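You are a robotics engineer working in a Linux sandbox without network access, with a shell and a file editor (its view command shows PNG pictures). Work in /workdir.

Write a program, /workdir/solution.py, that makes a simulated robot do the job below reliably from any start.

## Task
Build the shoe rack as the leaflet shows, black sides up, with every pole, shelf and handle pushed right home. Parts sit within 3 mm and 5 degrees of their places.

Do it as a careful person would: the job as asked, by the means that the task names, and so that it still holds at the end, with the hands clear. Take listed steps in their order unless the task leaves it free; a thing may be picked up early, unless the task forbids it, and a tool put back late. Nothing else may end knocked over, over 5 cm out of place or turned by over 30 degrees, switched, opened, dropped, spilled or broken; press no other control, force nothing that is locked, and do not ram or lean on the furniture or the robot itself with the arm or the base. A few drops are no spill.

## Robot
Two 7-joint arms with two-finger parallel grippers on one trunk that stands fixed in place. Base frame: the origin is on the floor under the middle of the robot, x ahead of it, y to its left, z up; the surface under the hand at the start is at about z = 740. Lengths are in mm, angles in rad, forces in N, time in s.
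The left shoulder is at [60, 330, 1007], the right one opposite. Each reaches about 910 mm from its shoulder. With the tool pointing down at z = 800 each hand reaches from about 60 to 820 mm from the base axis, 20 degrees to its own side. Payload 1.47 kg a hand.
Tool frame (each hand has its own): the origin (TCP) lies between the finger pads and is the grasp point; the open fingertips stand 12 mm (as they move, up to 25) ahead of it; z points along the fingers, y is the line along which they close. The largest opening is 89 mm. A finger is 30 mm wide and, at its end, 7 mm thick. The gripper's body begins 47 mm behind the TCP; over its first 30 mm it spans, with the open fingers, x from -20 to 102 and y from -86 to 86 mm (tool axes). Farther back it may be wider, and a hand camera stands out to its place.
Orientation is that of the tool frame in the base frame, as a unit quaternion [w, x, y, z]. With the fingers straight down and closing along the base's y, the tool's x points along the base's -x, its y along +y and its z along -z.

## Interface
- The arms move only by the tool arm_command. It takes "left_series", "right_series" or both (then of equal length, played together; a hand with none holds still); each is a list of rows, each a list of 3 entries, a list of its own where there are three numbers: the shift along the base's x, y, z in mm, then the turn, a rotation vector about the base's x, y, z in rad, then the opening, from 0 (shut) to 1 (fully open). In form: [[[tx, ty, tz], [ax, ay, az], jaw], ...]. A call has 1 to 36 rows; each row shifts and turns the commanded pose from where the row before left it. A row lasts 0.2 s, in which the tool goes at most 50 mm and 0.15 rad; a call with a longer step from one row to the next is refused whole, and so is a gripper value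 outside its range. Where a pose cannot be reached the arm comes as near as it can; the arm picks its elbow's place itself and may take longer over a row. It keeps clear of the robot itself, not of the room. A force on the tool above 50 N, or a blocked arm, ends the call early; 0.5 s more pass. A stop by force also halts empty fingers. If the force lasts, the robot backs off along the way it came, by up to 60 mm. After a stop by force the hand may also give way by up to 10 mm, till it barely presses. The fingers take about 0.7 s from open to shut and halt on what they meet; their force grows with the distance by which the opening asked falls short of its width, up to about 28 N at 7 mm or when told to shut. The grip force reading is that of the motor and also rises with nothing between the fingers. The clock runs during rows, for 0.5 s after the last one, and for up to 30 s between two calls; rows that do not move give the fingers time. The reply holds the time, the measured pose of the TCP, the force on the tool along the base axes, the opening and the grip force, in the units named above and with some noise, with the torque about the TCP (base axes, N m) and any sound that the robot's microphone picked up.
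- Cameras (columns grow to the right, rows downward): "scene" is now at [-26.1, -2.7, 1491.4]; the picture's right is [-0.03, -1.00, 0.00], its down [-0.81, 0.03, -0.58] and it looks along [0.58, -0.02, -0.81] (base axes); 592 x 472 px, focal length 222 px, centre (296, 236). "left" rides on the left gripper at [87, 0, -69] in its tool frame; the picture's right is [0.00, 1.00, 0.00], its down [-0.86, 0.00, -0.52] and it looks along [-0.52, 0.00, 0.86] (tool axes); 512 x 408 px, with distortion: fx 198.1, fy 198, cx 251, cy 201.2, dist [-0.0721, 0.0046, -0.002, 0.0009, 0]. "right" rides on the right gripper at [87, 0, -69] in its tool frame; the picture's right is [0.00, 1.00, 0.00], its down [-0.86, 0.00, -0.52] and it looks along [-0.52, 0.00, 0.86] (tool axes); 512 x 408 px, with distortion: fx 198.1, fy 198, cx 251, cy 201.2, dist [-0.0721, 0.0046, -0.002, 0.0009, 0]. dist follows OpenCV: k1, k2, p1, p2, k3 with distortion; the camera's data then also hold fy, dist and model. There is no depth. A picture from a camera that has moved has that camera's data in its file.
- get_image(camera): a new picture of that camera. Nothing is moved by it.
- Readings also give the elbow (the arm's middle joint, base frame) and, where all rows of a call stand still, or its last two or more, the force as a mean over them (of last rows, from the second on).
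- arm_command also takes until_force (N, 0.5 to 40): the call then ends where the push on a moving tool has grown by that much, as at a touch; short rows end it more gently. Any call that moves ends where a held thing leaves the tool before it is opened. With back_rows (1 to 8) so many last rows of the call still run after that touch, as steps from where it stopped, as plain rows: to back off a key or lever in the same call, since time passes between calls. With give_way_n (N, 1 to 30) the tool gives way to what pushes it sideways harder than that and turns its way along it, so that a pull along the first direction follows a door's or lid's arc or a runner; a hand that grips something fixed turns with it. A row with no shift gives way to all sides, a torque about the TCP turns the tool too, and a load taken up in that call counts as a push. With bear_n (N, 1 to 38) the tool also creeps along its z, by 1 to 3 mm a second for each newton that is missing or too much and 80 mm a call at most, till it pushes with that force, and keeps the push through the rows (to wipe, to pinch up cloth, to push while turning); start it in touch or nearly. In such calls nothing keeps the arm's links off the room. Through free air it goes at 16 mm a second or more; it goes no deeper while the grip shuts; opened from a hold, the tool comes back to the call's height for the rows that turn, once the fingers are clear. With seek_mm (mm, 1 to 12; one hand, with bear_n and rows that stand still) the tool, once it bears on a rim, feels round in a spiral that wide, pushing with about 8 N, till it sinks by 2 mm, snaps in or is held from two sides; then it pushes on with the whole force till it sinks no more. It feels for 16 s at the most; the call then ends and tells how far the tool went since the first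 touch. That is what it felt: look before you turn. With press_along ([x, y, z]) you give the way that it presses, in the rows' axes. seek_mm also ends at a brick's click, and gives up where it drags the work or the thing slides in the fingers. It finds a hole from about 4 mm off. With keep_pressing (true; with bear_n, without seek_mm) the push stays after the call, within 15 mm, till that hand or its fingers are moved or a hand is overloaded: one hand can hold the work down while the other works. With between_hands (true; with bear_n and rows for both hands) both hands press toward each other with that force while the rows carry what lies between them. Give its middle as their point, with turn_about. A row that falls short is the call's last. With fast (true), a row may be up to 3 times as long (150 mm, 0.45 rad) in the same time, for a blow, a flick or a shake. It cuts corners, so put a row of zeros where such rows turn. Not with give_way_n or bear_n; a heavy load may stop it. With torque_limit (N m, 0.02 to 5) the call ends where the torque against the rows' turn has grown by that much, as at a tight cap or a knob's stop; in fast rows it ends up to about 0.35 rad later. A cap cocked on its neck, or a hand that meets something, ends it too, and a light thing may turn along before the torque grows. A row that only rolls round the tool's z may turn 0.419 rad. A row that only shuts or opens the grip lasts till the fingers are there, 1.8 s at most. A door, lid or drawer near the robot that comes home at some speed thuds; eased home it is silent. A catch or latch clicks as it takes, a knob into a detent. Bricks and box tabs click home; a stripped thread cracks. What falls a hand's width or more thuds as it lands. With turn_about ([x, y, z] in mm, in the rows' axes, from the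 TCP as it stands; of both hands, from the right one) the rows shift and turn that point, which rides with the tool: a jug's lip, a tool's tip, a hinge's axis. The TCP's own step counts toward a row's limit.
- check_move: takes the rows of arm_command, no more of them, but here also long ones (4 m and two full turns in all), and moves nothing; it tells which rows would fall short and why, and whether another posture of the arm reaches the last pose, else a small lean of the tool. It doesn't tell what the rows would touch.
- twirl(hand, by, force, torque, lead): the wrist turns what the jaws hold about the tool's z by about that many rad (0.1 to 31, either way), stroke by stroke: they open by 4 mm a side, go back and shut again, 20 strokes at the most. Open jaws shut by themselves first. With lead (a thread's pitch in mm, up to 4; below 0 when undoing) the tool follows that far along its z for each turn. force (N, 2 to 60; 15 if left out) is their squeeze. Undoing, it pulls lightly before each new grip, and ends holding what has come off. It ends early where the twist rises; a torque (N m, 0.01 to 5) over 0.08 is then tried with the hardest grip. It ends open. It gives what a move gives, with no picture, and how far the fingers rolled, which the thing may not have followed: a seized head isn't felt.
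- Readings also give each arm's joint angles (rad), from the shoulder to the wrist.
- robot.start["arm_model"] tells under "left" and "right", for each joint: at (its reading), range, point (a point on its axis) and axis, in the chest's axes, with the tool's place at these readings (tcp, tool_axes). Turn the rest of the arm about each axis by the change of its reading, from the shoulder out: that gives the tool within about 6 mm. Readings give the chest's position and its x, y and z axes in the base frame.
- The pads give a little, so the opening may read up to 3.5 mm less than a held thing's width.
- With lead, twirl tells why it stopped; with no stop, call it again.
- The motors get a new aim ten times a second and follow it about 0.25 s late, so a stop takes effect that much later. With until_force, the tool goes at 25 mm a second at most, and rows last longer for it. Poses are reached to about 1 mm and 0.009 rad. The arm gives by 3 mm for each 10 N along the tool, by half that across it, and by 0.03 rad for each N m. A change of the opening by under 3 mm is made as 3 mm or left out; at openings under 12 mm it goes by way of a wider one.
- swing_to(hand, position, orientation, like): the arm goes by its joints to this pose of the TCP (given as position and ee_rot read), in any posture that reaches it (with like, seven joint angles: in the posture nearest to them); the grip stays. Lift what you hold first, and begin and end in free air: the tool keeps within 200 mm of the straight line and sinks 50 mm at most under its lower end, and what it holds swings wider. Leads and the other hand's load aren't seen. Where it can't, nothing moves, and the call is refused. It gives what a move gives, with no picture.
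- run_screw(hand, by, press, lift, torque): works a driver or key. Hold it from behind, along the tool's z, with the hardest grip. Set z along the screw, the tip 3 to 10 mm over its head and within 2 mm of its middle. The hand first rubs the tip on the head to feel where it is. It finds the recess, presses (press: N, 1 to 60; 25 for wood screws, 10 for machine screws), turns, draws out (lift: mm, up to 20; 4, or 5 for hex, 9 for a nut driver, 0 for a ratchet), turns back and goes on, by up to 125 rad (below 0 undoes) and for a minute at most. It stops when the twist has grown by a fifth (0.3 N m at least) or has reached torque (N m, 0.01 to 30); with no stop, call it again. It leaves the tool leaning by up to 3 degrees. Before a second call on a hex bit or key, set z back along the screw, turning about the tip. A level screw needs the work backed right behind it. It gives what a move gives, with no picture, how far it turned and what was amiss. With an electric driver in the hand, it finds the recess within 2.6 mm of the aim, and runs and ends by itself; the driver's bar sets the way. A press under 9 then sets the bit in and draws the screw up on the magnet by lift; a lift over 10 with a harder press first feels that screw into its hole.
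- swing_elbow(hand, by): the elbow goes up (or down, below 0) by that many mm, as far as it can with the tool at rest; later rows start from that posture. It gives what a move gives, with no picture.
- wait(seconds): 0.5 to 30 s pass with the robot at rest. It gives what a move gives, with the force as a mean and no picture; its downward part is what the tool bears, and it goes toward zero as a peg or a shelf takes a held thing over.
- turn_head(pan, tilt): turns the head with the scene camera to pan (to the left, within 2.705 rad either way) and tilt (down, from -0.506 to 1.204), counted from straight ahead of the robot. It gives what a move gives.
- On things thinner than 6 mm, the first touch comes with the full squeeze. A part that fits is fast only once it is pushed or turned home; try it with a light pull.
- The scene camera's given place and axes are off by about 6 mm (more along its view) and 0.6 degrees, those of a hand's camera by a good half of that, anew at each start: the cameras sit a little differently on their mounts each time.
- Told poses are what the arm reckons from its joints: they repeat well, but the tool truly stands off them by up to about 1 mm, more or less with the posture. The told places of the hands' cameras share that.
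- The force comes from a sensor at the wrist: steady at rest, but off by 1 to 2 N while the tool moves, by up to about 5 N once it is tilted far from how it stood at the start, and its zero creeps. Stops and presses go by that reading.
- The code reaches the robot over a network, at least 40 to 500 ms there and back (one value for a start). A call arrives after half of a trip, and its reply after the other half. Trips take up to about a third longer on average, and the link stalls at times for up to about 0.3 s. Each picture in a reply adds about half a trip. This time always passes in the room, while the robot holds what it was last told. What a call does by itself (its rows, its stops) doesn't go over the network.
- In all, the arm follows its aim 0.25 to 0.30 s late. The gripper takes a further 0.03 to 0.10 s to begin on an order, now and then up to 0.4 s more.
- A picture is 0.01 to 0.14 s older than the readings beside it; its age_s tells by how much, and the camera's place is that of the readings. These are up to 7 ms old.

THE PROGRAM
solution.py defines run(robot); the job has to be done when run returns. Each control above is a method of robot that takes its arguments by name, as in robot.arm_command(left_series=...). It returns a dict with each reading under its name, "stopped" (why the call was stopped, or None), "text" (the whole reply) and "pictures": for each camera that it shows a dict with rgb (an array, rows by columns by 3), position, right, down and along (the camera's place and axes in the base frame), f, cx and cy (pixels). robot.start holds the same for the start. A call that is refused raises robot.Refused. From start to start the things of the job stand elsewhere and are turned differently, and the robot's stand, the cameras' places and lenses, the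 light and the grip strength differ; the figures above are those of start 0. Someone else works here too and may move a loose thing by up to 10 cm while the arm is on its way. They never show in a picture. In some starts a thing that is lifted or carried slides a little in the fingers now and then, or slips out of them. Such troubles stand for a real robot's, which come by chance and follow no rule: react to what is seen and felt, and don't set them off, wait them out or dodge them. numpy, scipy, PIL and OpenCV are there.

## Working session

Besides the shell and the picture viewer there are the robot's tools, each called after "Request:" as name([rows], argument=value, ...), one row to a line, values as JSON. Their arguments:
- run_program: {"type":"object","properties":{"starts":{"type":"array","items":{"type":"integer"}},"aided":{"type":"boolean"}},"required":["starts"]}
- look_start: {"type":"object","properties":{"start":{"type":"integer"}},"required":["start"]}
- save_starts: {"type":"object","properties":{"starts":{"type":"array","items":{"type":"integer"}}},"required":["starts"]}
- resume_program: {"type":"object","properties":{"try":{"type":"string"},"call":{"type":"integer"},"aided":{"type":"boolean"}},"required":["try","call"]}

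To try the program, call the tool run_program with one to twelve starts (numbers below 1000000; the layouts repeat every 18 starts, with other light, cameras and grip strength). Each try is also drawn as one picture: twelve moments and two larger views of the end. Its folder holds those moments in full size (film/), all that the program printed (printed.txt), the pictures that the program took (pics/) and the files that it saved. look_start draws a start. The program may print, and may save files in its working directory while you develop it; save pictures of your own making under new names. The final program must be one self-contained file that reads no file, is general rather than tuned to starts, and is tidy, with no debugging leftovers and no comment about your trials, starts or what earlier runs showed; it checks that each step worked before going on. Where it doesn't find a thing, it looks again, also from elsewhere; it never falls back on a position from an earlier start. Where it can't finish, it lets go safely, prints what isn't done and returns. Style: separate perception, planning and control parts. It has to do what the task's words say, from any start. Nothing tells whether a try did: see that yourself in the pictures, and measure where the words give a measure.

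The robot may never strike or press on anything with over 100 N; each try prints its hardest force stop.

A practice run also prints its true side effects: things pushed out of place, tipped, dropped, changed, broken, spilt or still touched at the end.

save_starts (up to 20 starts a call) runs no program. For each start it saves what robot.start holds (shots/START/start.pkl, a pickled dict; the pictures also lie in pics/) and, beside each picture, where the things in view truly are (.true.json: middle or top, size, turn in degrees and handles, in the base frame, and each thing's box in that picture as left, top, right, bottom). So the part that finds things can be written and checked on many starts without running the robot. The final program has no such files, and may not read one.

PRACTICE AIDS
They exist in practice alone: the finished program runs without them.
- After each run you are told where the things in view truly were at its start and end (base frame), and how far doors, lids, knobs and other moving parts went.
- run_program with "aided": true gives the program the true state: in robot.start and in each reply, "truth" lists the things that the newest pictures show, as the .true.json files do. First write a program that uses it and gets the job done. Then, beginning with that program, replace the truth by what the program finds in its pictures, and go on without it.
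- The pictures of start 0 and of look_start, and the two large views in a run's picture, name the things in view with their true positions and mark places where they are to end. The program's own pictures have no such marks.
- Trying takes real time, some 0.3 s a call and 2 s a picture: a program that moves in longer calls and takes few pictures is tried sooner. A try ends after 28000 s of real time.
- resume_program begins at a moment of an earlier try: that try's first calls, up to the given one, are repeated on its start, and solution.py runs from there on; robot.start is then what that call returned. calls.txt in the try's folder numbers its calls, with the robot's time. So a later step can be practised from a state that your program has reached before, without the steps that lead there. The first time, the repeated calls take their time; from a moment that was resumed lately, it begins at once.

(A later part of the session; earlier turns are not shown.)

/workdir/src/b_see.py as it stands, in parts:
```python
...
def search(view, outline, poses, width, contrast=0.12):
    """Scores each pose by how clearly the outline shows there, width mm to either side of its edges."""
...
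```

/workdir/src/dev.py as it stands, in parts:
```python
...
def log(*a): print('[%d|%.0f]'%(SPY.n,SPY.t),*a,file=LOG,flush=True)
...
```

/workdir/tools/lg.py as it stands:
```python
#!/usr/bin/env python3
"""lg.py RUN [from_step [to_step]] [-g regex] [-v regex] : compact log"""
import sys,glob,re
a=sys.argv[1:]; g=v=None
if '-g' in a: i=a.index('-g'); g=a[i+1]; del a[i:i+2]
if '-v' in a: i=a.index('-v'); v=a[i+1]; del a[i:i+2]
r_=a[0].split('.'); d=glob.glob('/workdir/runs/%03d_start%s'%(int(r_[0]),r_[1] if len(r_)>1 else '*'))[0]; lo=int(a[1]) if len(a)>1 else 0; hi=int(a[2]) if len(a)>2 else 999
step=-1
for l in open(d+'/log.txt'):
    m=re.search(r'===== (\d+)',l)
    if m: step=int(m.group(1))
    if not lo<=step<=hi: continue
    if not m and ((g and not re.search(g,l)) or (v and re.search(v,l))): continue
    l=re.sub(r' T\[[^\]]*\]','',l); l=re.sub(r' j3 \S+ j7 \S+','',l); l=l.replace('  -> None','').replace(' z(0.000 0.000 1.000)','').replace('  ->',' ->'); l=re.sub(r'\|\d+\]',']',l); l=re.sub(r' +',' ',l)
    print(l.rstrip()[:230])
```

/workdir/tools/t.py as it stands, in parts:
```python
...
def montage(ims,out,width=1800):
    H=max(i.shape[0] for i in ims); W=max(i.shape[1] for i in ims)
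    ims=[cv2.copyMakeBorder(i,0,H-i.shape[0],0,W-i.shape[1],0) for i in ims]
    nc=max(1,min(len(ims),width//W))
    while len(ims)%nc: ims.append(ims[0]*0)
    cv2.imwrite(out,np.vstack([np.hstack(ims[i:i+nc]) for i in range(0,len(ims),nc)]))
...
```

Request:
run_program(starts=[98,99,100,101,102,103,104,105,106,107], aided=true)

```text
start 98: the program ran to its end; ended at 608 s after 384 calls; force stops 0; side effects: sr shelf is still touched; picture: runs/055_start98/film.png
truly, at the start (base frame, mm): cloth shelf middle [476.0, -22.0, 763.0], turned -90.0 degrees; cloth shelf middle [481.0, 455.0, 763.0], turned -178.0 degrees; cloth shelf middle [501.0, -504.0, 763.0], turned 2.0 degrees; steel pole middle [715.0, 141.0, 825.0], turned -98.0 degrees; steel pole middle [710.0, 90.0, 825.0], turned -98.0 degrees; steel pole middle [701.0, 44.0, 825.0], turned -98.0 degrees; steel pole middle [694.0, -7.0, 825.0], turned -98.0 degrees; sleeved panel middle [475.0, 251.0, 812.0], turned -92.0 degrees; sleeved panel middle [551.0, -276.0, 812.0], turned -89.0 degrees; steel pole middle [687.0, -56.0, 825.0], turned -98.0 degrees; steel pole middle [683.0, -104.0, 825.0], turned -98.0 degrees; steel pole middle [677.0, -158.0, 825.0], turned -98.0 degrees; steel pole middle [670.0, -205.0, 825.0], turned -98.0 degrees; sleeved panel middle [476.0, 301.0, 812.0], turned -92.0 degrees; sleeved panel middle [552.0, -326.0, 812.0], turned -89.0 degrees; rack handle middle [285.0, 97.0, 748.0], turned 3.0 degrees
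truly, at the end (base frame, mm): cloth shelf middle [481.0, -21.0, 763.0], turned -90.0 degrees; cloth shelf middle [154.0, 27.0, 763.0], turned 90.0 degrees; cloth shelf middle [501.0, -504.0, 763.0], turned 2.0 degrees; steel pole middle [715.0, 140.0, 825.0], turned -98.0 degrees; steel pole middle [711.0, 90.0, 825.0], turned -98.0 degrees; steel pole middle [380.0, 181.0, 850.0], turned -67.0 degrees; sleeved panel middle [482.0, 181.0, 846.0], turned -90.0 degrees; sleeved panel middle [480.0, -223.0, 846.0], turned -90.0 degrees; steel pole middle [379.0, -222.0, 850.0], turned -153.0 degrees; steel pole middle [582.0, -223.0, 850.0], turned -157.0 degrees; steel pole middle [677.0, -157.0, 825.0], turned -98.0 degrees; steel pole middle [670.0, -205.0, 825.0], turned -98.0 degrees; sleeved panel middle [476.0, 301.0, 812.0], turned -92.0 degrees; sleeved panel middle [552.0, -326.0, 812.0], turned -89.0 degrees; rack handle middle [282.0, 97.0, 748.0], turned 6.0 degrees; rack handle middle [308.0, -156.0, 748.0], turned 1.0 degrees
(step 9 call 273) shelf 2: the shelf did not come off the fingers
(step 9 call 291) shelf 2: the shelf was not found
(step 9 call 308) shelf 2: the shelf was not found
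(step 9 call 326) shelf 2: the shelf was not found
(step 9 call 345) shelf 2: the shelf was not found
(step 9 call 363) shelf 2: the shelf was not found
(step 9 call 380) shelf 2: the shelf was not found
NOT DONE ['shelf 2']
calls 384 clock 608.3 cpu 22

start 99: the program ran to its end; ended at 746 s after 520 calls; force stops 0; side effects: none; picture: runs/055_start99/film.png
truly, at the start (base frame, mm): cloth shelf middle [480.0, -70.0, 763.0], turned -90.0 degrees; cloth shelf middle [475.0, 405.0, 763.0], turned 0.0 degrees; cloth shelf middle [462.0, -534.0, 763.0], turned 7.0 degrees; steel pole middle [665.0, 95.0, 825.0], turned -93.0 degrees; steel pole middle [665.0, 44.0, 825.0], turned -93.0 degrees; steel pole middle [660.0, -3.0, 825.0], turned -93.0 degrees; steel pole middle [657.0, -54.0, 825.0], turned -93.0 degrees; sleeved panel middle [555.0, 204.0, 812.0], turned -86.0 degrees; sleeved panel middle [552.0, -315.0, 812.0], turned -91.0 degrees; steel pole middle [655.0, -104.0, 825.0], turned -93.0 degrees; steel pole middle [655.0, -152.0, 825.0], turned -93.0 degrees; steel pole middle [653.0, -206.0, 825.0], turned -93.0 degrees; steel pole middle [650.0, -254.0, 825.0], turned -93.0 degrees; sleeved panel middle [552.0, 254.0, 812.0], turned -86.0 degrees; sleeved panel middle [551.0, -365.0, 812.0], turned -91.0 degrees; rack handle middle [292.0, 93.0, 748.0], turned -6.0 degrees
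truly, at the end (base frame, mm): cloth shelf middle [482.0, -71.0, 763.0], turned -90.0 degrees; cloth shelf middle [482.0, -72.0, 934.0], turned -90.0 degrees; cloth shelf middle [462.0, -534.0, 763.0], turned 7.0 degrees; steel pole middle [582.0, 132.0, 1021.0], turned -92.0 degrees; steel pole middle [379.0, 130.0, 1022.0], turned -71.0 degrees; sleeved panel middle [481.0, 132.0, 846.0], turned -90.0 degrees; sleeved panel middle [483.0, -274.0, 846.0], turned -90.0 degrees; steel pole middle [382.0, -275.0, 1021.0], turned -96.0 degrees; steel pole middle [585.0, -273.0, 1019.0], turned -94.0 degrees; sleeved panel middle [528.0, 205.0, 773.0], turned 4.0 degrees; sleeved panel middle [498.0, -330.0, 812.0], turned -89.0 degrees; rack handle middle [292.0, 93.0, 748.0], turned -6.0 degrees; rack handle middle [278.0, -229.0, 748.0], turned -4.0 degrees
(step 9 call 252) shelf 2: the part slipped out of the left hand
DROP right 1 5 8 end [ 484.3 -275.5] []
DROP left 1 7 8 end [479.  130.5] [([528.0, 205.0, 773.0], 4.0, 90)]

start 100: the program ran to its end; ended at 818 s after 514 calls; force stops 0; side effects: none; picture: runs/055_start100/film.png
truly, at the start (base frame, mm): cloth shelf middle [480.0, -20.0, 763.0], turned -90.0 degrees; cloth shelf middle [446.0, 461.0, 763.0], turned -3.0 degrees; cloth shelf middle [549.0, -495.0, 763.0], turned 0.0 degrees; steel pole middle [695.0, 138.0, 825.0], turned -97.0 degrees; steel pole middle [691.0, 88.0, 825.0], turned -97.0 degrees; steel pole middle [683.0, 41.0, 825.0], turned -97.0 degrees; steel pole middle [677.0, -9.0, 825.0], turned -97.0 degrees; sleeved panel middle [524.0, 239.0, 812.0], turned -97.0 degrees; sleeved panel middle [523.0, -288.0, 812.0], turned -85.0 degrees;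 steel pole middle [671.0, -59.0, 825.0], turned -97.0 degrees; steel pole middle [668.0, -107.0, 825.0], turned -97.0 degrees; steel pole middle [663.0, -161.0, 825.0], turned -97.0 degrees; steel pole middle [657.0, -208.0, 825.0], turned -97.0 degrees; sleeved panel middle [530.0, 289.0, 812.0], turned -97.0 degrees; sleeved panel middle [527.0, -337.0, 812.0], turned -85.0 degrees; rack handle middle [299.0, 176.0, 748.0], turned -9.0 degrees
truly, at the end (base frame, mm): cloth shelf middle [481.0, -21.0, 763.0], turned -90.0 degrees; cloth shelf middle [481.0, -21.0, 935.0], turned -90.0 degrees; cloth shelf middle [549.0, -495.0, 763.0], turned 0.0 degrees; steel pole middle [581.0, 182.0, 1022.0], turned -96.0 degrees; steel pole middle [378.0, 180.0, 1023.0], turned -52.0 degrees; sleeved panel middle [480.0, 180.0, 846.0], turned -89.0 degrees; sleeved panel middle [483.0, -222.0, 846.0], turned -89.0 degrees; steel pole middle [382.0, -225.0, 1020.0], turned -125.0 degrees; steel pole middle [585.0, -223.0, 1019.0], turned -97.0 degrees; sleeved panel middle [404.0, 200.0, 809.0], turned -90.0 degrees; sleeved panel middle [613.0, -276.0, 788.0], turned -73.0 degrees; rack handle middle [299.0, 176.0, 748.0], turned -9.0 degrees; rack handle middle [276.0, -182.0, 748.0], turned -2.0 degrees
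(step 9 call 249) shelf 2: the part slipped out of the left hand
DROP right 1 4 8 end [ 481.8 -223.9] [([613.0, -276.0, 788.0], -73.0, 57)]
DROP left 1 7 8 end [477.3 182.1] [([404.0, 200.0, 809.0], -90.0, 11)]

start 101: the program ran to its end; ended at 773 s after 511 calls; force stops 0; side effects: none; picture: runs/055_start101/film.png
truly, at the start (base frame, mm): cloth shelf middle [474.0, -136.0, 763.0], turned -90.0 degrees; cloth shelf middle [481.0, 337.0, 763.0], turned -1.0 degrees; cloth shelf middle [504.0, -596.0, 763.0], turned 4.0 degrees; steel pole middle [683.0, 42.0, 825.0], turned -91.0 degrees; steel pole middle [685.0, -9.0, 825.0], turned -91.0 degrees; steel pole middle [681.0, -56.0, 825.0], turned -91.0 degrees; steel pole middle [681.0, -107.0, 825.0], turned -91.0 degrees; sleeved panel middle [552.0, 135.0, 812.0], turned -91.0 degrees; sleeved panel middle [522.0, -382.0, 812.0], turned -91.0 degrees; steel pole middle [680.0, -157.0, 825.0], turned -91.0 degrees; steel pole middle [681.0, -205.0, 825.0], turned -91.0 degrees; steel pole middle [682.0, -259.0, 825.0], turned -91.0 degrees; steel pole middle [681.0, -307.0, 825.0], turned -91.0 degrees; sleeved panel middle [553.0, 185.0, 812.0], turned -91.0 degrees; sleeved panel middle [522.0, -432.0, 812.0], turned -91.0 degrees; rack handle middle [282.0, 2.0, 748.0], turned -6.0 degrees
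truly, at the end (base frame, mm): cloth shelf middle [475.0, -136.0, 763.0], turned -90.0 degrees; cloth shelf middle [476.0, -137.0, 935.0], turned -90.0 degrees; cloth shelf middle [504.0, -596.0, 763.0], turned 4.0 degrees; steel pole middle [576.0, 66.0, 1021.0], turned -93.0 degrees; steel pole middle [373.0, 65.0, 1022.0], turned -74.0 degrees; sleeved panel middle [475.0, 66.0, 846.0], turned -90.0 degrees; sleeved panel middle [477.0, -339.0, 846.0], turned -90.0 degrees; steel pole middle [375.0, -340.0, 1020.0], turned -175.0 degrees; steel pole middle [579.0, -339.0, 1019.0], turned -94.0 degrees; sleeved panel middle [513.0, 146.0, 812.0], turned -91.0 degrees; sleeved panel middle [498.0, -412.0, 812.0], turned -90.0 degrees; rack handle middle [282.0, 2.0, 748.0], turned -6.0 degrees; rack handle middle [277.0, -253.0, 748.0], turned -4.0 degrees
DROP right 1 3 8 end [ 475.6 -337.6] []
DROP left 1 3 8 end [475.9  68.4] []

start 102: the program ran to its end; ended at 735 s after 502 calls; force stops 0; side effects: none; picture: runs/055_start102/film.png
truly, at the start (base frame, mm): cloth shelf middle [498.0, 64.0, 763.0], turned -91.0 degrees; cloth shelf middle [472.0, 522.0, 763.0], turned 0.0 degrees; cloth shelf middle [562.0, -409.0, 763.0], turned -178.0 degrees; steel pole middle [717.0, 194.0, 825.0], turned -97.0 degrees; steel pole middle [713.0, 144.0, 825.0], turned -97.0 degrees; steel pole middle [706.0, 97.0, 825.0], turned -96.0 degrees; steel pole middle [700.0, 47.0, 825.0], turned -96.0 degrees; sleeved panel middle [483.0, 327.0, 812.0], turned -91.0 degrees; sleeved panel middle [510.0, -196.0, 812.0], turned -96.0 degrees; steel pole middle [694.0, -3.0, 825.0], turned -96.0 degrees; steel pole middle [692.0, -51.0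, 825.0], turned -96.0 degrees; steel pole middle [687.0, -105.0, 825.0], turned -97.0 degrees; steel pole middle [681.0, -152.0, 825.0], turned -96.0 degrees; sleeved panel middle [484.0, 377.0, 812.0], turned -91.0 degrees; sleeved panel middle [505.0, -246.0, 812.0], turned -96.0 degrees; rack handle middle [294.0, 208.0, 748.0], turned -1.0 degrees
truly, at the end (base frame, mm): cloth shelf middle [499.0, 65.0, 763.0], turned -91.0 degrees; cloth shelf middle [499.0, 64.0, 935.0], turned -91.0 degrees; cloth shelf middle [562.0, -409.0, 763.0], turned -178.0 degrees; steel pole middle [603.0, 266.0, 1021.0], turned -91.0 degrees; steel pole middle [400.0, 268.0, 1022.0], turned -42.0 degrees; sleeved panel middle [501.0, 267.0, 846.0], turned -91.0 degrees; sleeved panel middle [497.0, -138.0, 846.0], turned -90.0 degrees; steel pole middle [396.0, -137.0, 1020.0], turned -117.0 degrees; steel pole middle [599.0, -139.0, 1019.0], turned -109.0 degrees; sleeved panel middle [500.0, 338.0, 772.0], turned 179.0 degrees; sleeved panel middle [505.0, -245.0, 812.0], turned -96.0 degrees; rack handle middle [294.0, 208.0, 748.0], turned -1.0 degrees; rack handle middle [279.0, -104.0, 748.0], turned 7.0 degrees
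DROP right 1 0 8 end [ 496.3 -138.7] []
DROP left 1 5 8 end [499.  267.3] [([500.0, 338.0, 772.0], 179.0, 90)]

start 103: the program ran to its end; ended at 740 s after 506 calls; force stops 0; side effects: none; picture: runs/055_start103/film.png
truly, at the start (base frame, mm): cloth shelf middle [510.0, -30.0, 763.0], turned -94.0 degrees; cloth shelf middle [441.0, 461.0, 763.0], turned 2.0 degrees; cloth shelf middle [454.0, -497.0, 763.0], turned 0.0 degrees; steel pole middle [676.0, 124.0, 825.0], turned -82.0 degrees; steel pole middle [686.0, 74.0, 825.0], turned -82.0 degrees; steel pole middle [690.0, 27.0, 825.0], turned -82.0 degrees; steel pole middle [696.0, -23.0, 825.0], turned -82.0 degrees; sleeved panel middle [487.0, 245.0, 812.0], turned -99.0 degrees; sleeved panel middle [612.0, -294.0, 812.0], turned -86.0 degrees; steel pole middle [703.0, -73.0, 825.0], turned -82.0 degrees; steel pole middle [712.0, -120.0, 825.0], turned -82.0 degrees; steel pole middle [721.0, -173.0, 825.0], turned -82.0 degrees; steel pole middle [727.0, -221.0, 825.0], turned -82.0 degrees; sleeved panel middle [494.0, 294.0, 812.0], turned -99.0 degrees; sleeved panel middle [615.0, -344.0, 812.0], turned -86.0 degrees; rack handle middle [286.0, 122.0, 748.0], turned -9.0 degrees
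truly, at the end (base frame, mm): cloth shelf middle [512.0, -33.0, 763.0], turned -93.0 degrees; cloth shelf middle [513.0, -33.0, 935.0], turned -93.0 degrees; cloth shelf middle [454.0, -497.0, 763.0], turned 0.0 degrees; steel pole middle [625.0, 163.0, 1021.0], turned -80.0 degrees; steel pole middle [423.0, 174.0, 1022.0], turned -83.0 degrees; sleeved panel middle [525.0, 168.0, 846.0], turned -93.0 degrees; sleeved panel middle [501.0, -235.0, 846.0], turned -93.0 degrees; steel pole middle [400.0, -230.0, 1020.0], turned -130.0 degrees; steel pole middle [603.0, -241.0, 1019.0], turned -82.0 degrees; sleeved panel middle [509.0, 190.0, 800.0], turned -91.0 degrees; sleeved panel middle [427.0, -457.0, 777.0], turned -90.0 degrees; rack handle middle [286.0, 122.0, 748.0], turned -9.0 degrees; rack handle middle [315.0, -124.0, 748.0], turned 5.0 degrees
DROP right 1 8 14 end [ 499.9 -235.4] [([427.0, -457.0, 777.0], -90.0, 88)]
DROP left 1 5 8 end [522.7 169.9] [([509.0, 190.0, 800.0], -91.0, 0)]

start 104: the program ran to its end; ended at 830 s after 525 calls; force stops 0; side effects: none; picture: runs/055_start104/film.png
truly, at the start (base frame, mm): cloth shelf middle [488.0, 80.0, 763.0], turned -98.0 degrees; cloth shelf middle [475.0, 555.0, 763.0], turned 0.0 degrees; cloth shelf middle [456.0, -394.0, 763.0], turned 4.0 degrees; steel pole middle [705.0, 162.0, 825.0], turned -94.0 degrees; steel pole middle [704.0, 112.0, 825.0], turned -94.0 degrees; steel pole middle [698.0, 65.0, 825.0], turned -94.0 degrees; steel pole middle [694.0, 14.0, 825.0], turned -94.0 degrees; sleeved panel middle [465.0, 359.0, 812.0], turned -92.0 degrees; sleeved panel middle [484.0, -181.0, 812.0], turned -92.0 degrees; steel pole middle [690.0,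 -36.0, 825.0], turned -94.0 degrees; steel pole middle [690.0, -84.0, 825.0], turned -94.0 degrees; steel pole middle [687.0, -138.0, 825.0], turned -94.0 degrees; steel pole middle [683.0, -185.0, 825.0], turned -94.0 degrees; sleeved panel middle [468.0, 409.0, 812.0], turned -92.0 degrees; sleeved panel middle [483.0, -231.0, 812.0], turned -92.0 degrees; rack handle middle [279.0, 196.0, 748.0], turned 0.0 degrees
truly, at the end (base frame, mm): cloth shelf middle [490.0, 79.0, 763.0], turned -97.0 degrees; cloth shelf middle [490.0, 79.0, 935.0], turned -97.0 degrees; cloth shelf middle [456.0, -394.0, 763.0], turned 4.0 degrees; steel pole middle [617.0, 267.0, 1021.0], turned -86.0 degrees; steel pole middle [416.0, 293.0, 1022.0], turned -32.0 degrees; sleeved panel middle [517.0, 280.0, 846.0], turned -97.0 degrees; sleeved panel middle [464.0, -121.0, 846.0], turned -97.0 degrees; steel pole middle [364.0, -109.0, 1020.0], turned -125.0 degrees; steel pole middle [565.0, -135.0, 1019.0], turned -87.0 degrees; sleeved panel middle [606.0, 296.0, 800.0], turned -95.0 degrees; sleeved panel middle [545.0, -183.0, 798.0], turned -92.0 degrees; rack handle middle [279.0, 196.0, 748.0], turned 0.0 degrees; rack handle middle [280.0, -48.0, 748.0], turned -3.0 degrees
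(step 9 call 248) shelf 2: the part slipped out of the left hand
DROP right 1 3 8 end [ 463.4 -121.8] [([545.0, -183.0, 798.0], -92.0, 45)]
DROP left 1 6 8 end [515.1 280.9] [([606.0, 296.0, 800.0], -95.0, 0)]

start 105: the program ran to its end; ended at 755 s after 514 calls; force stops 0; side effects: none; picture: runs/055_start105/film.png
truly, at the start (base frame, mm): cloth shelf middle [467.0, 98.0, 763.0], turned -91.0 degrees; cloth shelf middle [446.0, 572.0, 763.0], turned 1.0 degrees; cloth shelf middle [556.0, -379.0, 763.0], turned -1.0 degrees; steel pole middle [692.0, 140.0, 825.0], turned -94.0 degrees; steel pole middle [690.0, 90.0, 825.0], turned -94.0 degrees; steel pole middle [684.0, 43.0, 825.0], turned -94.0 degrees; steel pole middle [681.0, -8.0, 825.0], turned -94.0 degrees; sleeved panel middle [514.0, 358.0, 812.0], turned -88.0 degrees; sleeved panel middle [500.0, -185.0, 812.0], turned -90.0 degrees; steel pole middle [677.0, -58.0, 825.0], turned -94.0 degrees; steel pole middle [676.0, -106.0, 825.0], turned -94.0 degrees; steel pole middle [673.0, -160.0, 825.0], turned -95.0 degrees; steel pole middle [669.0, -208.0, 825.0], turned -94.0 degrees; sleeved panel middle [512.0, 408.0, 812.0], turned -88.0 degrees; sleeved panel middle [500.0, -235.0, 812.0], turned -90.0 degrees; rack handle middle [270.0, 186.0, 748.0], turned 1.0 degrees
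truly, at the end (base frame, mm): cloth shelf middle [468.0, 99.0, 763.0], turned -91.0 degrees; cloth shelf middle [468.0, 99.0, 935.0], turned -91.0 degrees; cloth shelf middle [556.0, -379.0, 763.0], turned -1.0 degrees; steel pole middle [572.0, 300.0, 1021.0], turned -81.0 degrees; steel pole middle [369.0, 302.0, 1022.0], turned -29.0 degrees; sleeved panel middle [470.0, 299.0, 846.0], turned -91.0 degrees; sleeved panel middle [465.0, -103.0, 846.0], turned -91.0 degrees; steel pole middle [364.0, -103.0, 1020.0], turned -123.0 degrees; steel pole middle [568.0, -105.0, 1019.0], turned -82.0 degrees; sleeved panel middle [497.0, 353.0, 798.0], turned -90.0 degrees; sleeved panel middle [469.0, -211.0, 773.0], turned 178.0 degrees; rack handle middle [270.0, 186.0, 748.0], turned 1.0 degrees; rack handle middle [282.0, -81.0, 748.0], turned -3.0 degrees
(step 14 call 461) right panel on shelf 2: the part slipped out of the right hand
DROP right 1 6 8 end [ 464.6 -103.6] [([469.0, -211.0, 773.0], 178.0, 90)]
DROP left 1 1 8 end [470.8 302.4] [([497.0, 353.0, 798.0], -90.0, 50)]

start 106: the program ran to its end; ended at 748 s after 511 calls; force stops 0; side effects: none; picture: runs/055_start106/film.png
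truly, at the start (base frame, mm): cloth shelf middle [480.0, -20.0, 763.0], turned -90.0 degrees; cloth shelf middle [481.0, 435.0, 763.0], turned 1.0 degrees; cloth shelf middle [529.0, -478.0, 763.0], turned 0.0 degrees; steel pole middle [666.0, 167.0, 825.0], turned -88.0 degrees; steel pole middle [671.0, 117.0, 825.0], turned -87.0 degrees; steel pole middle [670.0, 69.0, 825.0], turned -87.0 degrees; steel pole middle [673.0, 19.0, 825.0], turned -87.0 degrees; sleeved panel middle [504.0, 231.0, 812.0], turned -87.0 degrees; sleeved panel middle [492.0, -270.0, 812.0], turned -89.0 degrees; steel pole middle [675.0, -31.0, 825.0], turned -87.0 degrees; steel pole middle [680.0, -79.0, 825.0], turned -87.0 degrees; steel pole middle [683.0, -133.0, 825.0], turned -88.0 degrees; steel pole middle [685.0, -181.0, 825.0], turned -87.0 degrees; sleeved panel middle [502.0, 281.0, 812.0], turned -87.0 degrees; sleeved panel middle [493.0, -320.0, 812.0], turned -89.0 degrees; rack handle middle [307.0, 171.0, 748.0], turned 3.0 degrees
truly, at the end (base frame, mm): cloth shelf middle [482.0, -22.0, 763.0], turned -90.0 degrees; cloth shelf middle [482.0, -22.0, 935.0], turned -90.0 degrees; cloth shelf middle [529.0, -478.0, 763.0], turned 0.0 degrees; steel pole middle [583.0, 181.0, 1021.0], turned -88.0 degrees; steel pole middle [380.0, 180.0, 1022.0], turned -64.0 degrees; sleeved panel middle [482.0, 180.0, 846.0], turned -90.0 degrees; sleeved panel middle [483.0, -223.0, 846.0], turned -90.0 degrees; steel pole middle [382.0, -225.0, 1020.0], turned -137.0 degrees; steel pole middle [585.0, -224.0, 1019.0], turned -90.0 degrees; sleeved panel middle [618.0, 198.0, 806.0], turned -92.0 degrees; sleeved panel middle [492.0, -321.0, 812.0], turned -90.0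 degrees; rack handle middle [307.0, 171.0, 748.0], turned 3.0 degrees; rack handle middle [270.0, -98.0, 748.0], turned 0.0 degrees
(step 9 call 247) shelf 2: the end bar did not come between the fingers
DROP right 1 0 7 end [ 482.1 -224.2] []
DROP left 1 6 8 end [480.1 181.7] [([618.0, 198.0, 806.0], -92.0, 10)]

start 107: the program ran to its end; ended at 442 s after 294 calls; force stops 0; side effects: none; picture: runs/055_start107/film.png
truly, at the start (base frame, mm): cloth shelf middle [530.0, -120.0, 763.0], turned -90.0 degrees; cloth shelf middle [529.0, 360.0, 763.0], turned 1.0 degrees; cloth shelf middle [632.0, -586.0, 763.0], turned -1.0 degrees; steel pole middle [686.0, 28.0, 825.0], turned -79.0 degrees; steel pole middle [699.0, -21.0, 825.0], turned -79.0 degrees; steel pole middle [705.0, -68.0, 825.0], turned -79.0 degrees; steel pole middle [715.0, -118.0, 825.0], turned -79.0 degrees; sleeved panel middle [569.0, 153.0, 812.0], turned -94.0 degrees; sleeved panel middle [624.0, -386.0, 812.0], turned -92.0 degrees; steel pole middle [725.0, -167.0, 825.0], turned -79.0 degrees; steel pole middle [737.0, -214.0, 825.0], turned -79.0 degrees; steel pole middle [749.0, -266.0, 825.0], turned -79.0 degrees; steel pole middle [758.0, -313.0, 825.0], turned -79.0 degrees; sleeved panel middle [572.0, 203.0, 812.0], turned -94.0 degrees; sleeved panel middle [622.0, -436.0, 812.0], turned -92.0 degrees; rack handle middle [337.0, 23.0, 748.0], turned 9.0 degrees
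truly, at the end (base frame, mm): cloth shelf middle [532.0, -121.0, 763.0], turned -90.0 degrees; cloth shelf middle [576.0, 24.0, 902.0], turned -58.0 degrees; cloth shelf middle [632.0, -586.0, 763.0], turned -1.0 degrees; steel pole middle [428.0, 80.0, 850.0], turned -63.0 degrees; sleeved panel middle [529.0, 82.0, 846.0], turned -89.0 degrees; sleeved panel middle [535.0, -324.0, 846.0], turned -89.0 degrees; steel pole middle [432.0, -324.0, 849.0], turned -140.0 degrees; steel pole middle [635.0, -322.0, 849.0], turned -57.0 degrees; steel pole middle [749.0, -266.0, 825.0], turned -79.0 degrees; steel pole middle [758.0, -313.0, 825.0], turned -79.0 degrees; sleeved panel middle [572.0, 203.0, 812.0], turned -94.0 degrees; sleeved panel middle [622.0, -436.0, 812.0], turned -92.0 degrees; rack handle middle [337.0, 23.0, 748.0], turned 9.0 degrees; rack handle middle [334.0, -228.0, 748.0], turned -4.0 degrees
(step 7 call 202) right panel on shelf 1: the panel did not slide down the poles
(step 9 call 252) shelf 2: the part slipped out of the left hand
(step 9 call 261) shelf 2: the rack was not found
(step 9 call 267) shelf 2: the rack was not found
(step 9 call 273) shelf 2: the rack was not found
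(step 9 call 279) shelf 2: the rack was not found
(step 9 call 285) shelf 2: the rack was not found
(step 9 call 291) shelf 2: the rack was not found
NOT DONE ['shelf 2']
calls 294 clock 441.9 cpu 15
```

```bash
cd /workdir; python3 - <<'E'
import glob,re
n=0
for d in sorted(glob.glob('runs/0*')):
    try: L=open(d+'/log.txt').read().split('\n')
    except: continue
    if not any('===== 0 ' in l for l in L): continue
    last=max([int(m.group(1)) for l in L for m in [re.search(r'===== (\d+)',l)] if m])
    n+=last>=9
    for i,l in enumerate(L):
        if 'EXC' in l and 'slipped' in l:
            step=[re.search(r'===== (\d+)',x).group(1) for x in L[:i] if '=====' in x][-1]
            g=[int(re.match(r'\[(\d+)',x).group(1)) for x in L[:i] if re.search(r'grip +-> ',x)][-1]
            nxt=[re.search(r'EXC (.*)',x).group(1)[:50] for x in L[i+1:i+60] if 'EXC' in x][:1]
            print(d[5:],'step',step,'calls after grip',int(re.match(r'\[(\d+)',l).group(1))-g,nxt)
print(n)
E
python3 tools/lg.py 55.98 9 9 | grep -A22 'end_is_on_poles -> True' | cut -c1-150;  python3 tools/lg.py 55.98 9 9 -g 'touch|best_hold|grip -> 1|HELD' | head -12 | cut -c1-150
```

```text
036_start13 step 7 calls after grip 1 []
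036_start13 step 9 calls after grip 1 ["Mishap('the rack was not found')"]
038_start13 step 3 calls after grip 5 []
038_start13 step 7 calls after grip 13 ["Mishap('the part slipped out of the right hand')"]
038_start13 step 7 calls after grip 13 []
038_start3 step 7 calls after grip 10 ["Mishap('the part slipped out of the right hand')"]
038_start3 step 7 calls after grip 13 []
039_start13 step 4 calls after grip 12 []
042_start16 step 16 calls after grip 2 []
042_start9 step 7 calls after grip 1 ["Mishap('the part slipped out of the right hand')"]
042_start9 step 7 calls after grip 1 []
045_start43 step 14 calls after grip 1 []
045_start51 step 7 calls after grip 1 []
045_start51 step 15 calls after grip 1 []
046_start53 step 17 calls after grip 27 ["Mishap('the handle was not found')"]
046_start63 step 9 calls after grip 2 ["Mishap('the part slipped out of the left hand')"]
046_start63 step 9 calls after grip 2 []
048_start58 step 8 calls after grip 1 []
048_start61 step 7 calls after grip 1 []
048_start61 step 18 calls after grip 52 ["Mishap('the handle was not found')"]
053_start73 step 16 calls after grip 2 []
053_start74 step 8 calls after grip 1 []
053_start75 step 7 calls after grip 2 ["Mishap('the panel was not on its stand')"]
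053_start79 step 16 calls after grip 2 []
053_start81 step 7 calls after grip 1 []
053_start82 step 8 calls after grip 2 ["Mishap('the panel was not on its stand')"]
054_start92 step 7 calls after grip 1 []
055_start100 step 9 calls after grip 2 []
055_start104 step 9 calls after grip 1 []
055_start105 step 14 calls after grip 1 []
055_start107 step 9 calls after grip 4 ["Mishap('the rack was not found')"]
055_start99 step 9 calls after grip 2 []
69
[256] end_is_on_poles -> True
[257] touch -> False left at <477.6 182.7 966.5 y0.65 z(-0.005 -0.199 -0.980)> F[-0.1 0.1 7.3] o14.0 sw8
[259] grip -> 19.300 left at <477.4 181.6 966.5 y0.65 z(-0.005 -0.193 -0.981)> F[-0.1 -0.3 -0.9] o19.3 sw8
[261] grip -> 14.800 left at <477.3 185.4 983.6 y0.65 z(-0.005 -0.195 -0.981)> F[ 0.4 -0.8 -0.5] o14.8 sw9
[263] grip -> 17.100 left at <477.3 182.3 966.9 y0.65 z(-0.005 -0.195 -0.981)> F[-0.1 -0.4 -0.9] o17.1 sw8
[265] grip -> 14.300 left at <477.5 185.5 983.6 y0.54 z(-0.005 -0.189 -0.982)> F[ 0. -0.6 -0.5] o14.3 sw9
[267] grip -> 21.300 left at <477.4 182.1 966.4 y0.54 z(-0.005 -0.195 -0.981)> F[ 0.2 -0.1 -0.7] o21.3 sw8
[269] grip -> 14.300 left at <477.3 185.8 983.7 y0.54 z(-0.005 -0.191 -0.982)> F[ 0.2 -0.5 -0.2] o14.3 sw9
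[271] grip -> 17.900 left at <477.3 182.0 966.2 y0.54 z(-0.005 -0.197 -0.980)> F[ 0. 0. -0.5] o17.9 sw8
[273] grip -> 14.300 left at <477.2 185.7 983.6 y0.54 z(-0.005 -0.191 -0.982)> F[-0.2 -0.4 -0.3] o14.3 sw9
[273] EXC Mishap('the shelf did not come off the fingers')
[273] ===== 9 shelf 2
[273] route [(300, 418, 1180)] gap 53 stretch 457
[274] travel left at <299.9 416.7 1180.2 y20.15 z(-0.003 0.006 -1.000)> F[ 0.1 -0.1 -2. ] o14.3 sw52
[275] >> left hand out of reach, approached as far as the arm can: row 1
[275] raise_elbow left at <300.2 416.7 1180.5 y20.04 z(-0.003 0.006 -1.000)> F[-0.3 -0.4 -1.7] o14.3 sw22
[275] best_stance -> (0.309, 0.349)
[275] route [(401, -221, 1146)] gap 199 stretch 400
[276] travel right at <399.3 -221.9 1144.9 y17.63 z(0.323 0.102 -0.941)> F[-1.2 0.4 -0.1] o59.9 sw-7
[277] grip -> 59.900 right at <399.3 -221.9 1145.0 y17.63 z(0.323 0.102 -0.941)> F[-1.3 0.3 0. ] o59.9 sw-7
[277] best_stance -> (-0.407, 0.349)
[277] route [(398, 184, 1146)] gap 193 stretch 457
[278] travel left at <348.2 299.9 1163.4 y-1.45 z(0.173 -0.036 -0.984)> F[-0.2 0.2 -1.4] o14.3 sw9
[217] ===== 9 shelf 2
[229] best_hold -> <0.0 206.7 47.6 y0.00 z(0.000 -0.208 -0.978)>
[239] touch -> True left at <275.9 449.0 785.2 y92.08 z(0.211 0.001 -0.977)> F[-0.1 -0.7 -1. ] o22.7 sw20
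[243] HELD shelf truth-belief [0.5 0.2 1. ] tilt 6 yaw -178.0
[245] HELD shelf truth-belief [ 0.5 -1.6 1. ] tilt 6 yaw 91.0
[247] HELD shelf truth-belief [-0.5 -1.3 -0.3] tilt 0 yaw 91.0
[249] HELD shelf truth-belief [-0.2 -1.1 -0.4] tilt 0 yaw 91.0
[255] touch -> True left at <476.6 183.4 966.7 y0.65 z(-0.005 -0.197 -0.980)> F[-0.1 -0.1 -0.1] o14.0 sw8
[256] HELD shelf truth-belief [-0.2 -0.9 0.8] tilt 0 yaw 91.0
[257] touch -> False left at <477.6 182.7 966.5 y0.65 z(-0.005 -0.199 -0.980)> F[-0.1 0.1 7.3] o14.0 sw8
[273] ===== 9 shelf 2
[291] ===== 9 shelf 2
```

```bash
cd /workdir; python3 - <<'E'
import glob,re,numpy as np
rows=[]
for d in sorted(glob.glob('runs/04[568]*')+glob.glob('runs/05[35]*')):
    L=open(d+'/log.txt').read().split('\n'); step=0; cur=None
    for i,l in enumerate(L):
        m=re.search(r'===== (\d+)',l)
        if m: step=int(m.group(1))
        if step not in (9,16): continue
        m=re.search(r'touch +-> (\w+) (\w+) at <(\S+) (\S+) (\S+) y\S+ z\((\S+) (\S+) (\S+)\)> F\[ *(\S+) +(\S+) +(\S+?) *\].* o(\S+)',l)
        if m and float(m.group(5))<800:
            z=float(m.group(5)); ax=np.array([float(x) for x in m.groups()[5:8]])
            g=re.search(r'grip +-> (\S+)',L[i+1])
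            rows.append((round(np.degrees(np.arcsin(ax[0]))),round(z+24*ax[2]-740,1),m.group(1)[0],float(m.group(11)),g and g.group(1)[:4],d[6:8]+'.'+d.split('start')[1]+m.group(2)[0]))
import itertools
for k,g in itertools.groupby(sorted(rows),key=lambda r:r[0]):
    print(k,' '.join('%s%s/%s%s'%(r[1],'' if r[2]=='T' else 'F',r[4],'*'+r[5] if r[5] in('53.76l','55.98l') else '') for r in g))
E
```

```text
6 23.2/13.2
7 23.2/12.8 23.4/13.2 23.5/12.8 23.5/12.9 23.6/13.2 23.7/13.2 23.7/13.2 23.8/13.1 23.9/13.3 23.9/13.2 24.0/12.9 24.3/13.2 24.3/13.3
8 23.7/13.2
9 22.5/13.7 22.7/13.6 22.7/13.7 22.9/13.2 23.1/13.1 32.4F/22.8
12 21.6/14.0 21.6/14.1 21.6/14.4 21.8/14.0*55.98l 21.8/14.0 21.8/14.3 21.9/14.0 22.0/13.9 22.1/13.9 22.1/13.9 22.1/14.0 22.2/14.1 22.2/13.9 22.3/14.0
15 20.5/15.2 20.7/15.1 20.7/14.8 20.8/15.2 20.9/14.7 21.0/15.4 21.1/14.9*53.76l 21.1/15.2 21.1/15.2 21.2/14.9 21.2/14.7 21.3/15.4
18 18.9/16.0 19.0/16.0 19.1/16.1 19.2/16.0 19.3/16.0 19.4/16.0 19.5/16.0 19.6/16.1 19.7/15.9 19.7/16.0 19.7/15.9 19.8/16.0 19.8/16.1 19.9/16.1 19.9/16.0 19.9/16.1 20.0/16.0 20.0/16.0 20.0/16.1 20.0/16.1 20.0/15.8 20.1/16.0 20.1/15.8 20.1/15.9 20.1/16.1 20.1/16.1 20.1/16.1 20.1/16.1 20.1/16.1 20.1/16.1 20.1/16.0 20.2/15.9 20.2/16.0 20.2/15.9 20.2/16.0 20.3/15.8 20.3/16.0 20.3/16.1 20.4/16.0 20.5/15.9 20.5/16.0 26.4/14.0
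19 19.7/16.0
```

```bash
cd /workdir; cat > solution.py <<'E'
import numpy as np, cv2
def run(robot):
    def pic(n,r=None):
        g=robot.get_image(camera='left'); cv2.imwrite('p%s.png'%n,g['pictures']['left']['rgb'][:,:,::-1])
        t=[(t['centre'],t['tilt'],t['foot_top_z']) for t in g['truth'] if t['name'].endswith('shelf') and t['centre'][2]>850]
        print(n,g['left_position'],g['left_opening'],g['left_contact_force'],g['left_finger_force'],t)
    def mv(d,j,n=1): return robot.arm_command(left_series=[[[x/n for x in d],[0,0,0],j/89]]*n+[[[0,0,0],[0,0,0],j/89]]*2)
    pic(0)
    mv([0,3.5,17.6],19,5); pic(1)
    mv([0,0,0],24); pic(2)
    mv([0,0,0],30); pic(3)
    mv([0,0,0],40); pic(4)
E
```

```text
(no output)
```

Request:
resume_program(try="055_start98", call=259, aided=true)

```text
start 98: the program crashed; ended at 431 s after 1 calls; force stops 0; side effects: sr shelf is still touched; picture: runs/056_start98/film.png
truly, at the start (base frame, mm): cloth shelf middle [476.0, -22.0, 763.0], turned -90.0 degrees; cloth shelf middle [481.0, 455.0, 763.0], turned -178.0 degrees; cloth shelf middle [501.0, -504.0, 763.0], turned 2.0 degrees; steel pole middle [715.0, 141.0, 825.0], turned -98.0 degrees; steel pole middle [710.0, 90.0, 825.0], turned -98.0 degrees; steel pole middle [701.0, 44.0, 825.0], turned -98.0 degrees; steel pole middle [694.0, -7.0, 825.0], turned -98.0 degrees; sleeved panel middle [475.0, 251.0, 812.0], turned -92.0 degrees; sleeved panel middle [551.0, -276.0, 812.0], turned -89.0 degrees; steel pole middle [687.0, -56.0, 825.0], turned -98.0 degrees; steel pole middle [683.0, -104.0, 825.0], turned -98.0 degrees; steel pole middle [677.0, -158.0, 825.0], turned -98.0 degrees; steel pole middle [670.0, -205.0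, 825.0], turned -98.0 degrees; sleeved panel middle [476.0, 301.0, 812.0], turned -92.0 degrees; sleeved panel middle [552.0, -326.0, 812.0], turned -89.0 degrees; rack handle middle [285.0, 97.0, 748.0], turned 3.0 degrees
truly, at the end (base frame, mm): cloth shelf middle [479.0, -27.0, 763.0], turned -89.0 degrees; cloth shelf middle [479.0, -28.0, 944.0], turned 91.0 degrees; cloth shelf middle [501.0, -504.0, 763.0], turned 2.0 degrees; steel pole middle [715.0, 140.0, 825.0], turned -98.0 degrees; steel pole middle [711.0, 90.0, 825.0], turned -98.0 degrees; steel pole middle [375.0, 174.0, 850.0], turned -65.0 degrees; sleeved panel middle [477.0, 174.0, 846.0], turned -90.0 degrees; sleeved panel middle [481.0, -229.0, 846.0], turned -89.0 degrees; steel pole middle [677.0, -157.0, 825.0], turned -98.0 degrees; steel pole middle [670.0, -205.0, 825.0], turned -98.0 degrees; sleeved panel middle [476.0, 301.0, 812.0], turned -92.0 degrees; sleeved panel middle [552.0, -326.0, 812.0], turned -89.0 degrees; rack handle middle [285.0, 97.0, 748.0], turned 3.0 degrees; rack handle middle [308.0, -156.0, 748.0], turned 1.0 degrees; peg board middle [475.0, 276.0, 760.0], turned -92.0 degrees; pole block middle [693.0, -31.0, 760.0], turned -98.0 degrees
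Traceback (most recent call last):
  File "solution.py", line 8, in run
    pic(0)
    ~~~^^^
  File "solution.py", line 6, in pic
    print(n,g['left_position'],g['left_opening'],g['left_contact_force'],g['left_finger_force'],t)
            ~^^^^^^^^^^^^^^^^^
KeyError: 'left_position'
```

```bash
cd /workdir; python3 - <<'E'
import sys; sys.path.insert(0,'tools')
from t import *
ims=[cv2.resize(cv2.imread('runs/056_start98/p%d.png'%i)[90:290,180:330],None,fx=3,fy=3,interpolation=cv2.INTER_CUBIC) for i in (0,1,2,4)]
montage([np.clip(255*(i/255.)**0.6,0,255).astype(np.uint8) for i in ims],'tmp/o.png')
E
```

```text
[ WARN:0@0.283] global loadsave.cpp:275 findDecoder imread_('runs/056_start98/p1.png'): can't open/read file: check file path/integrity
Traceback (most recent call last):
  File "<stdin>", line 3, in <module>
TypeError: 'NoneType' object is not subscriptable
```

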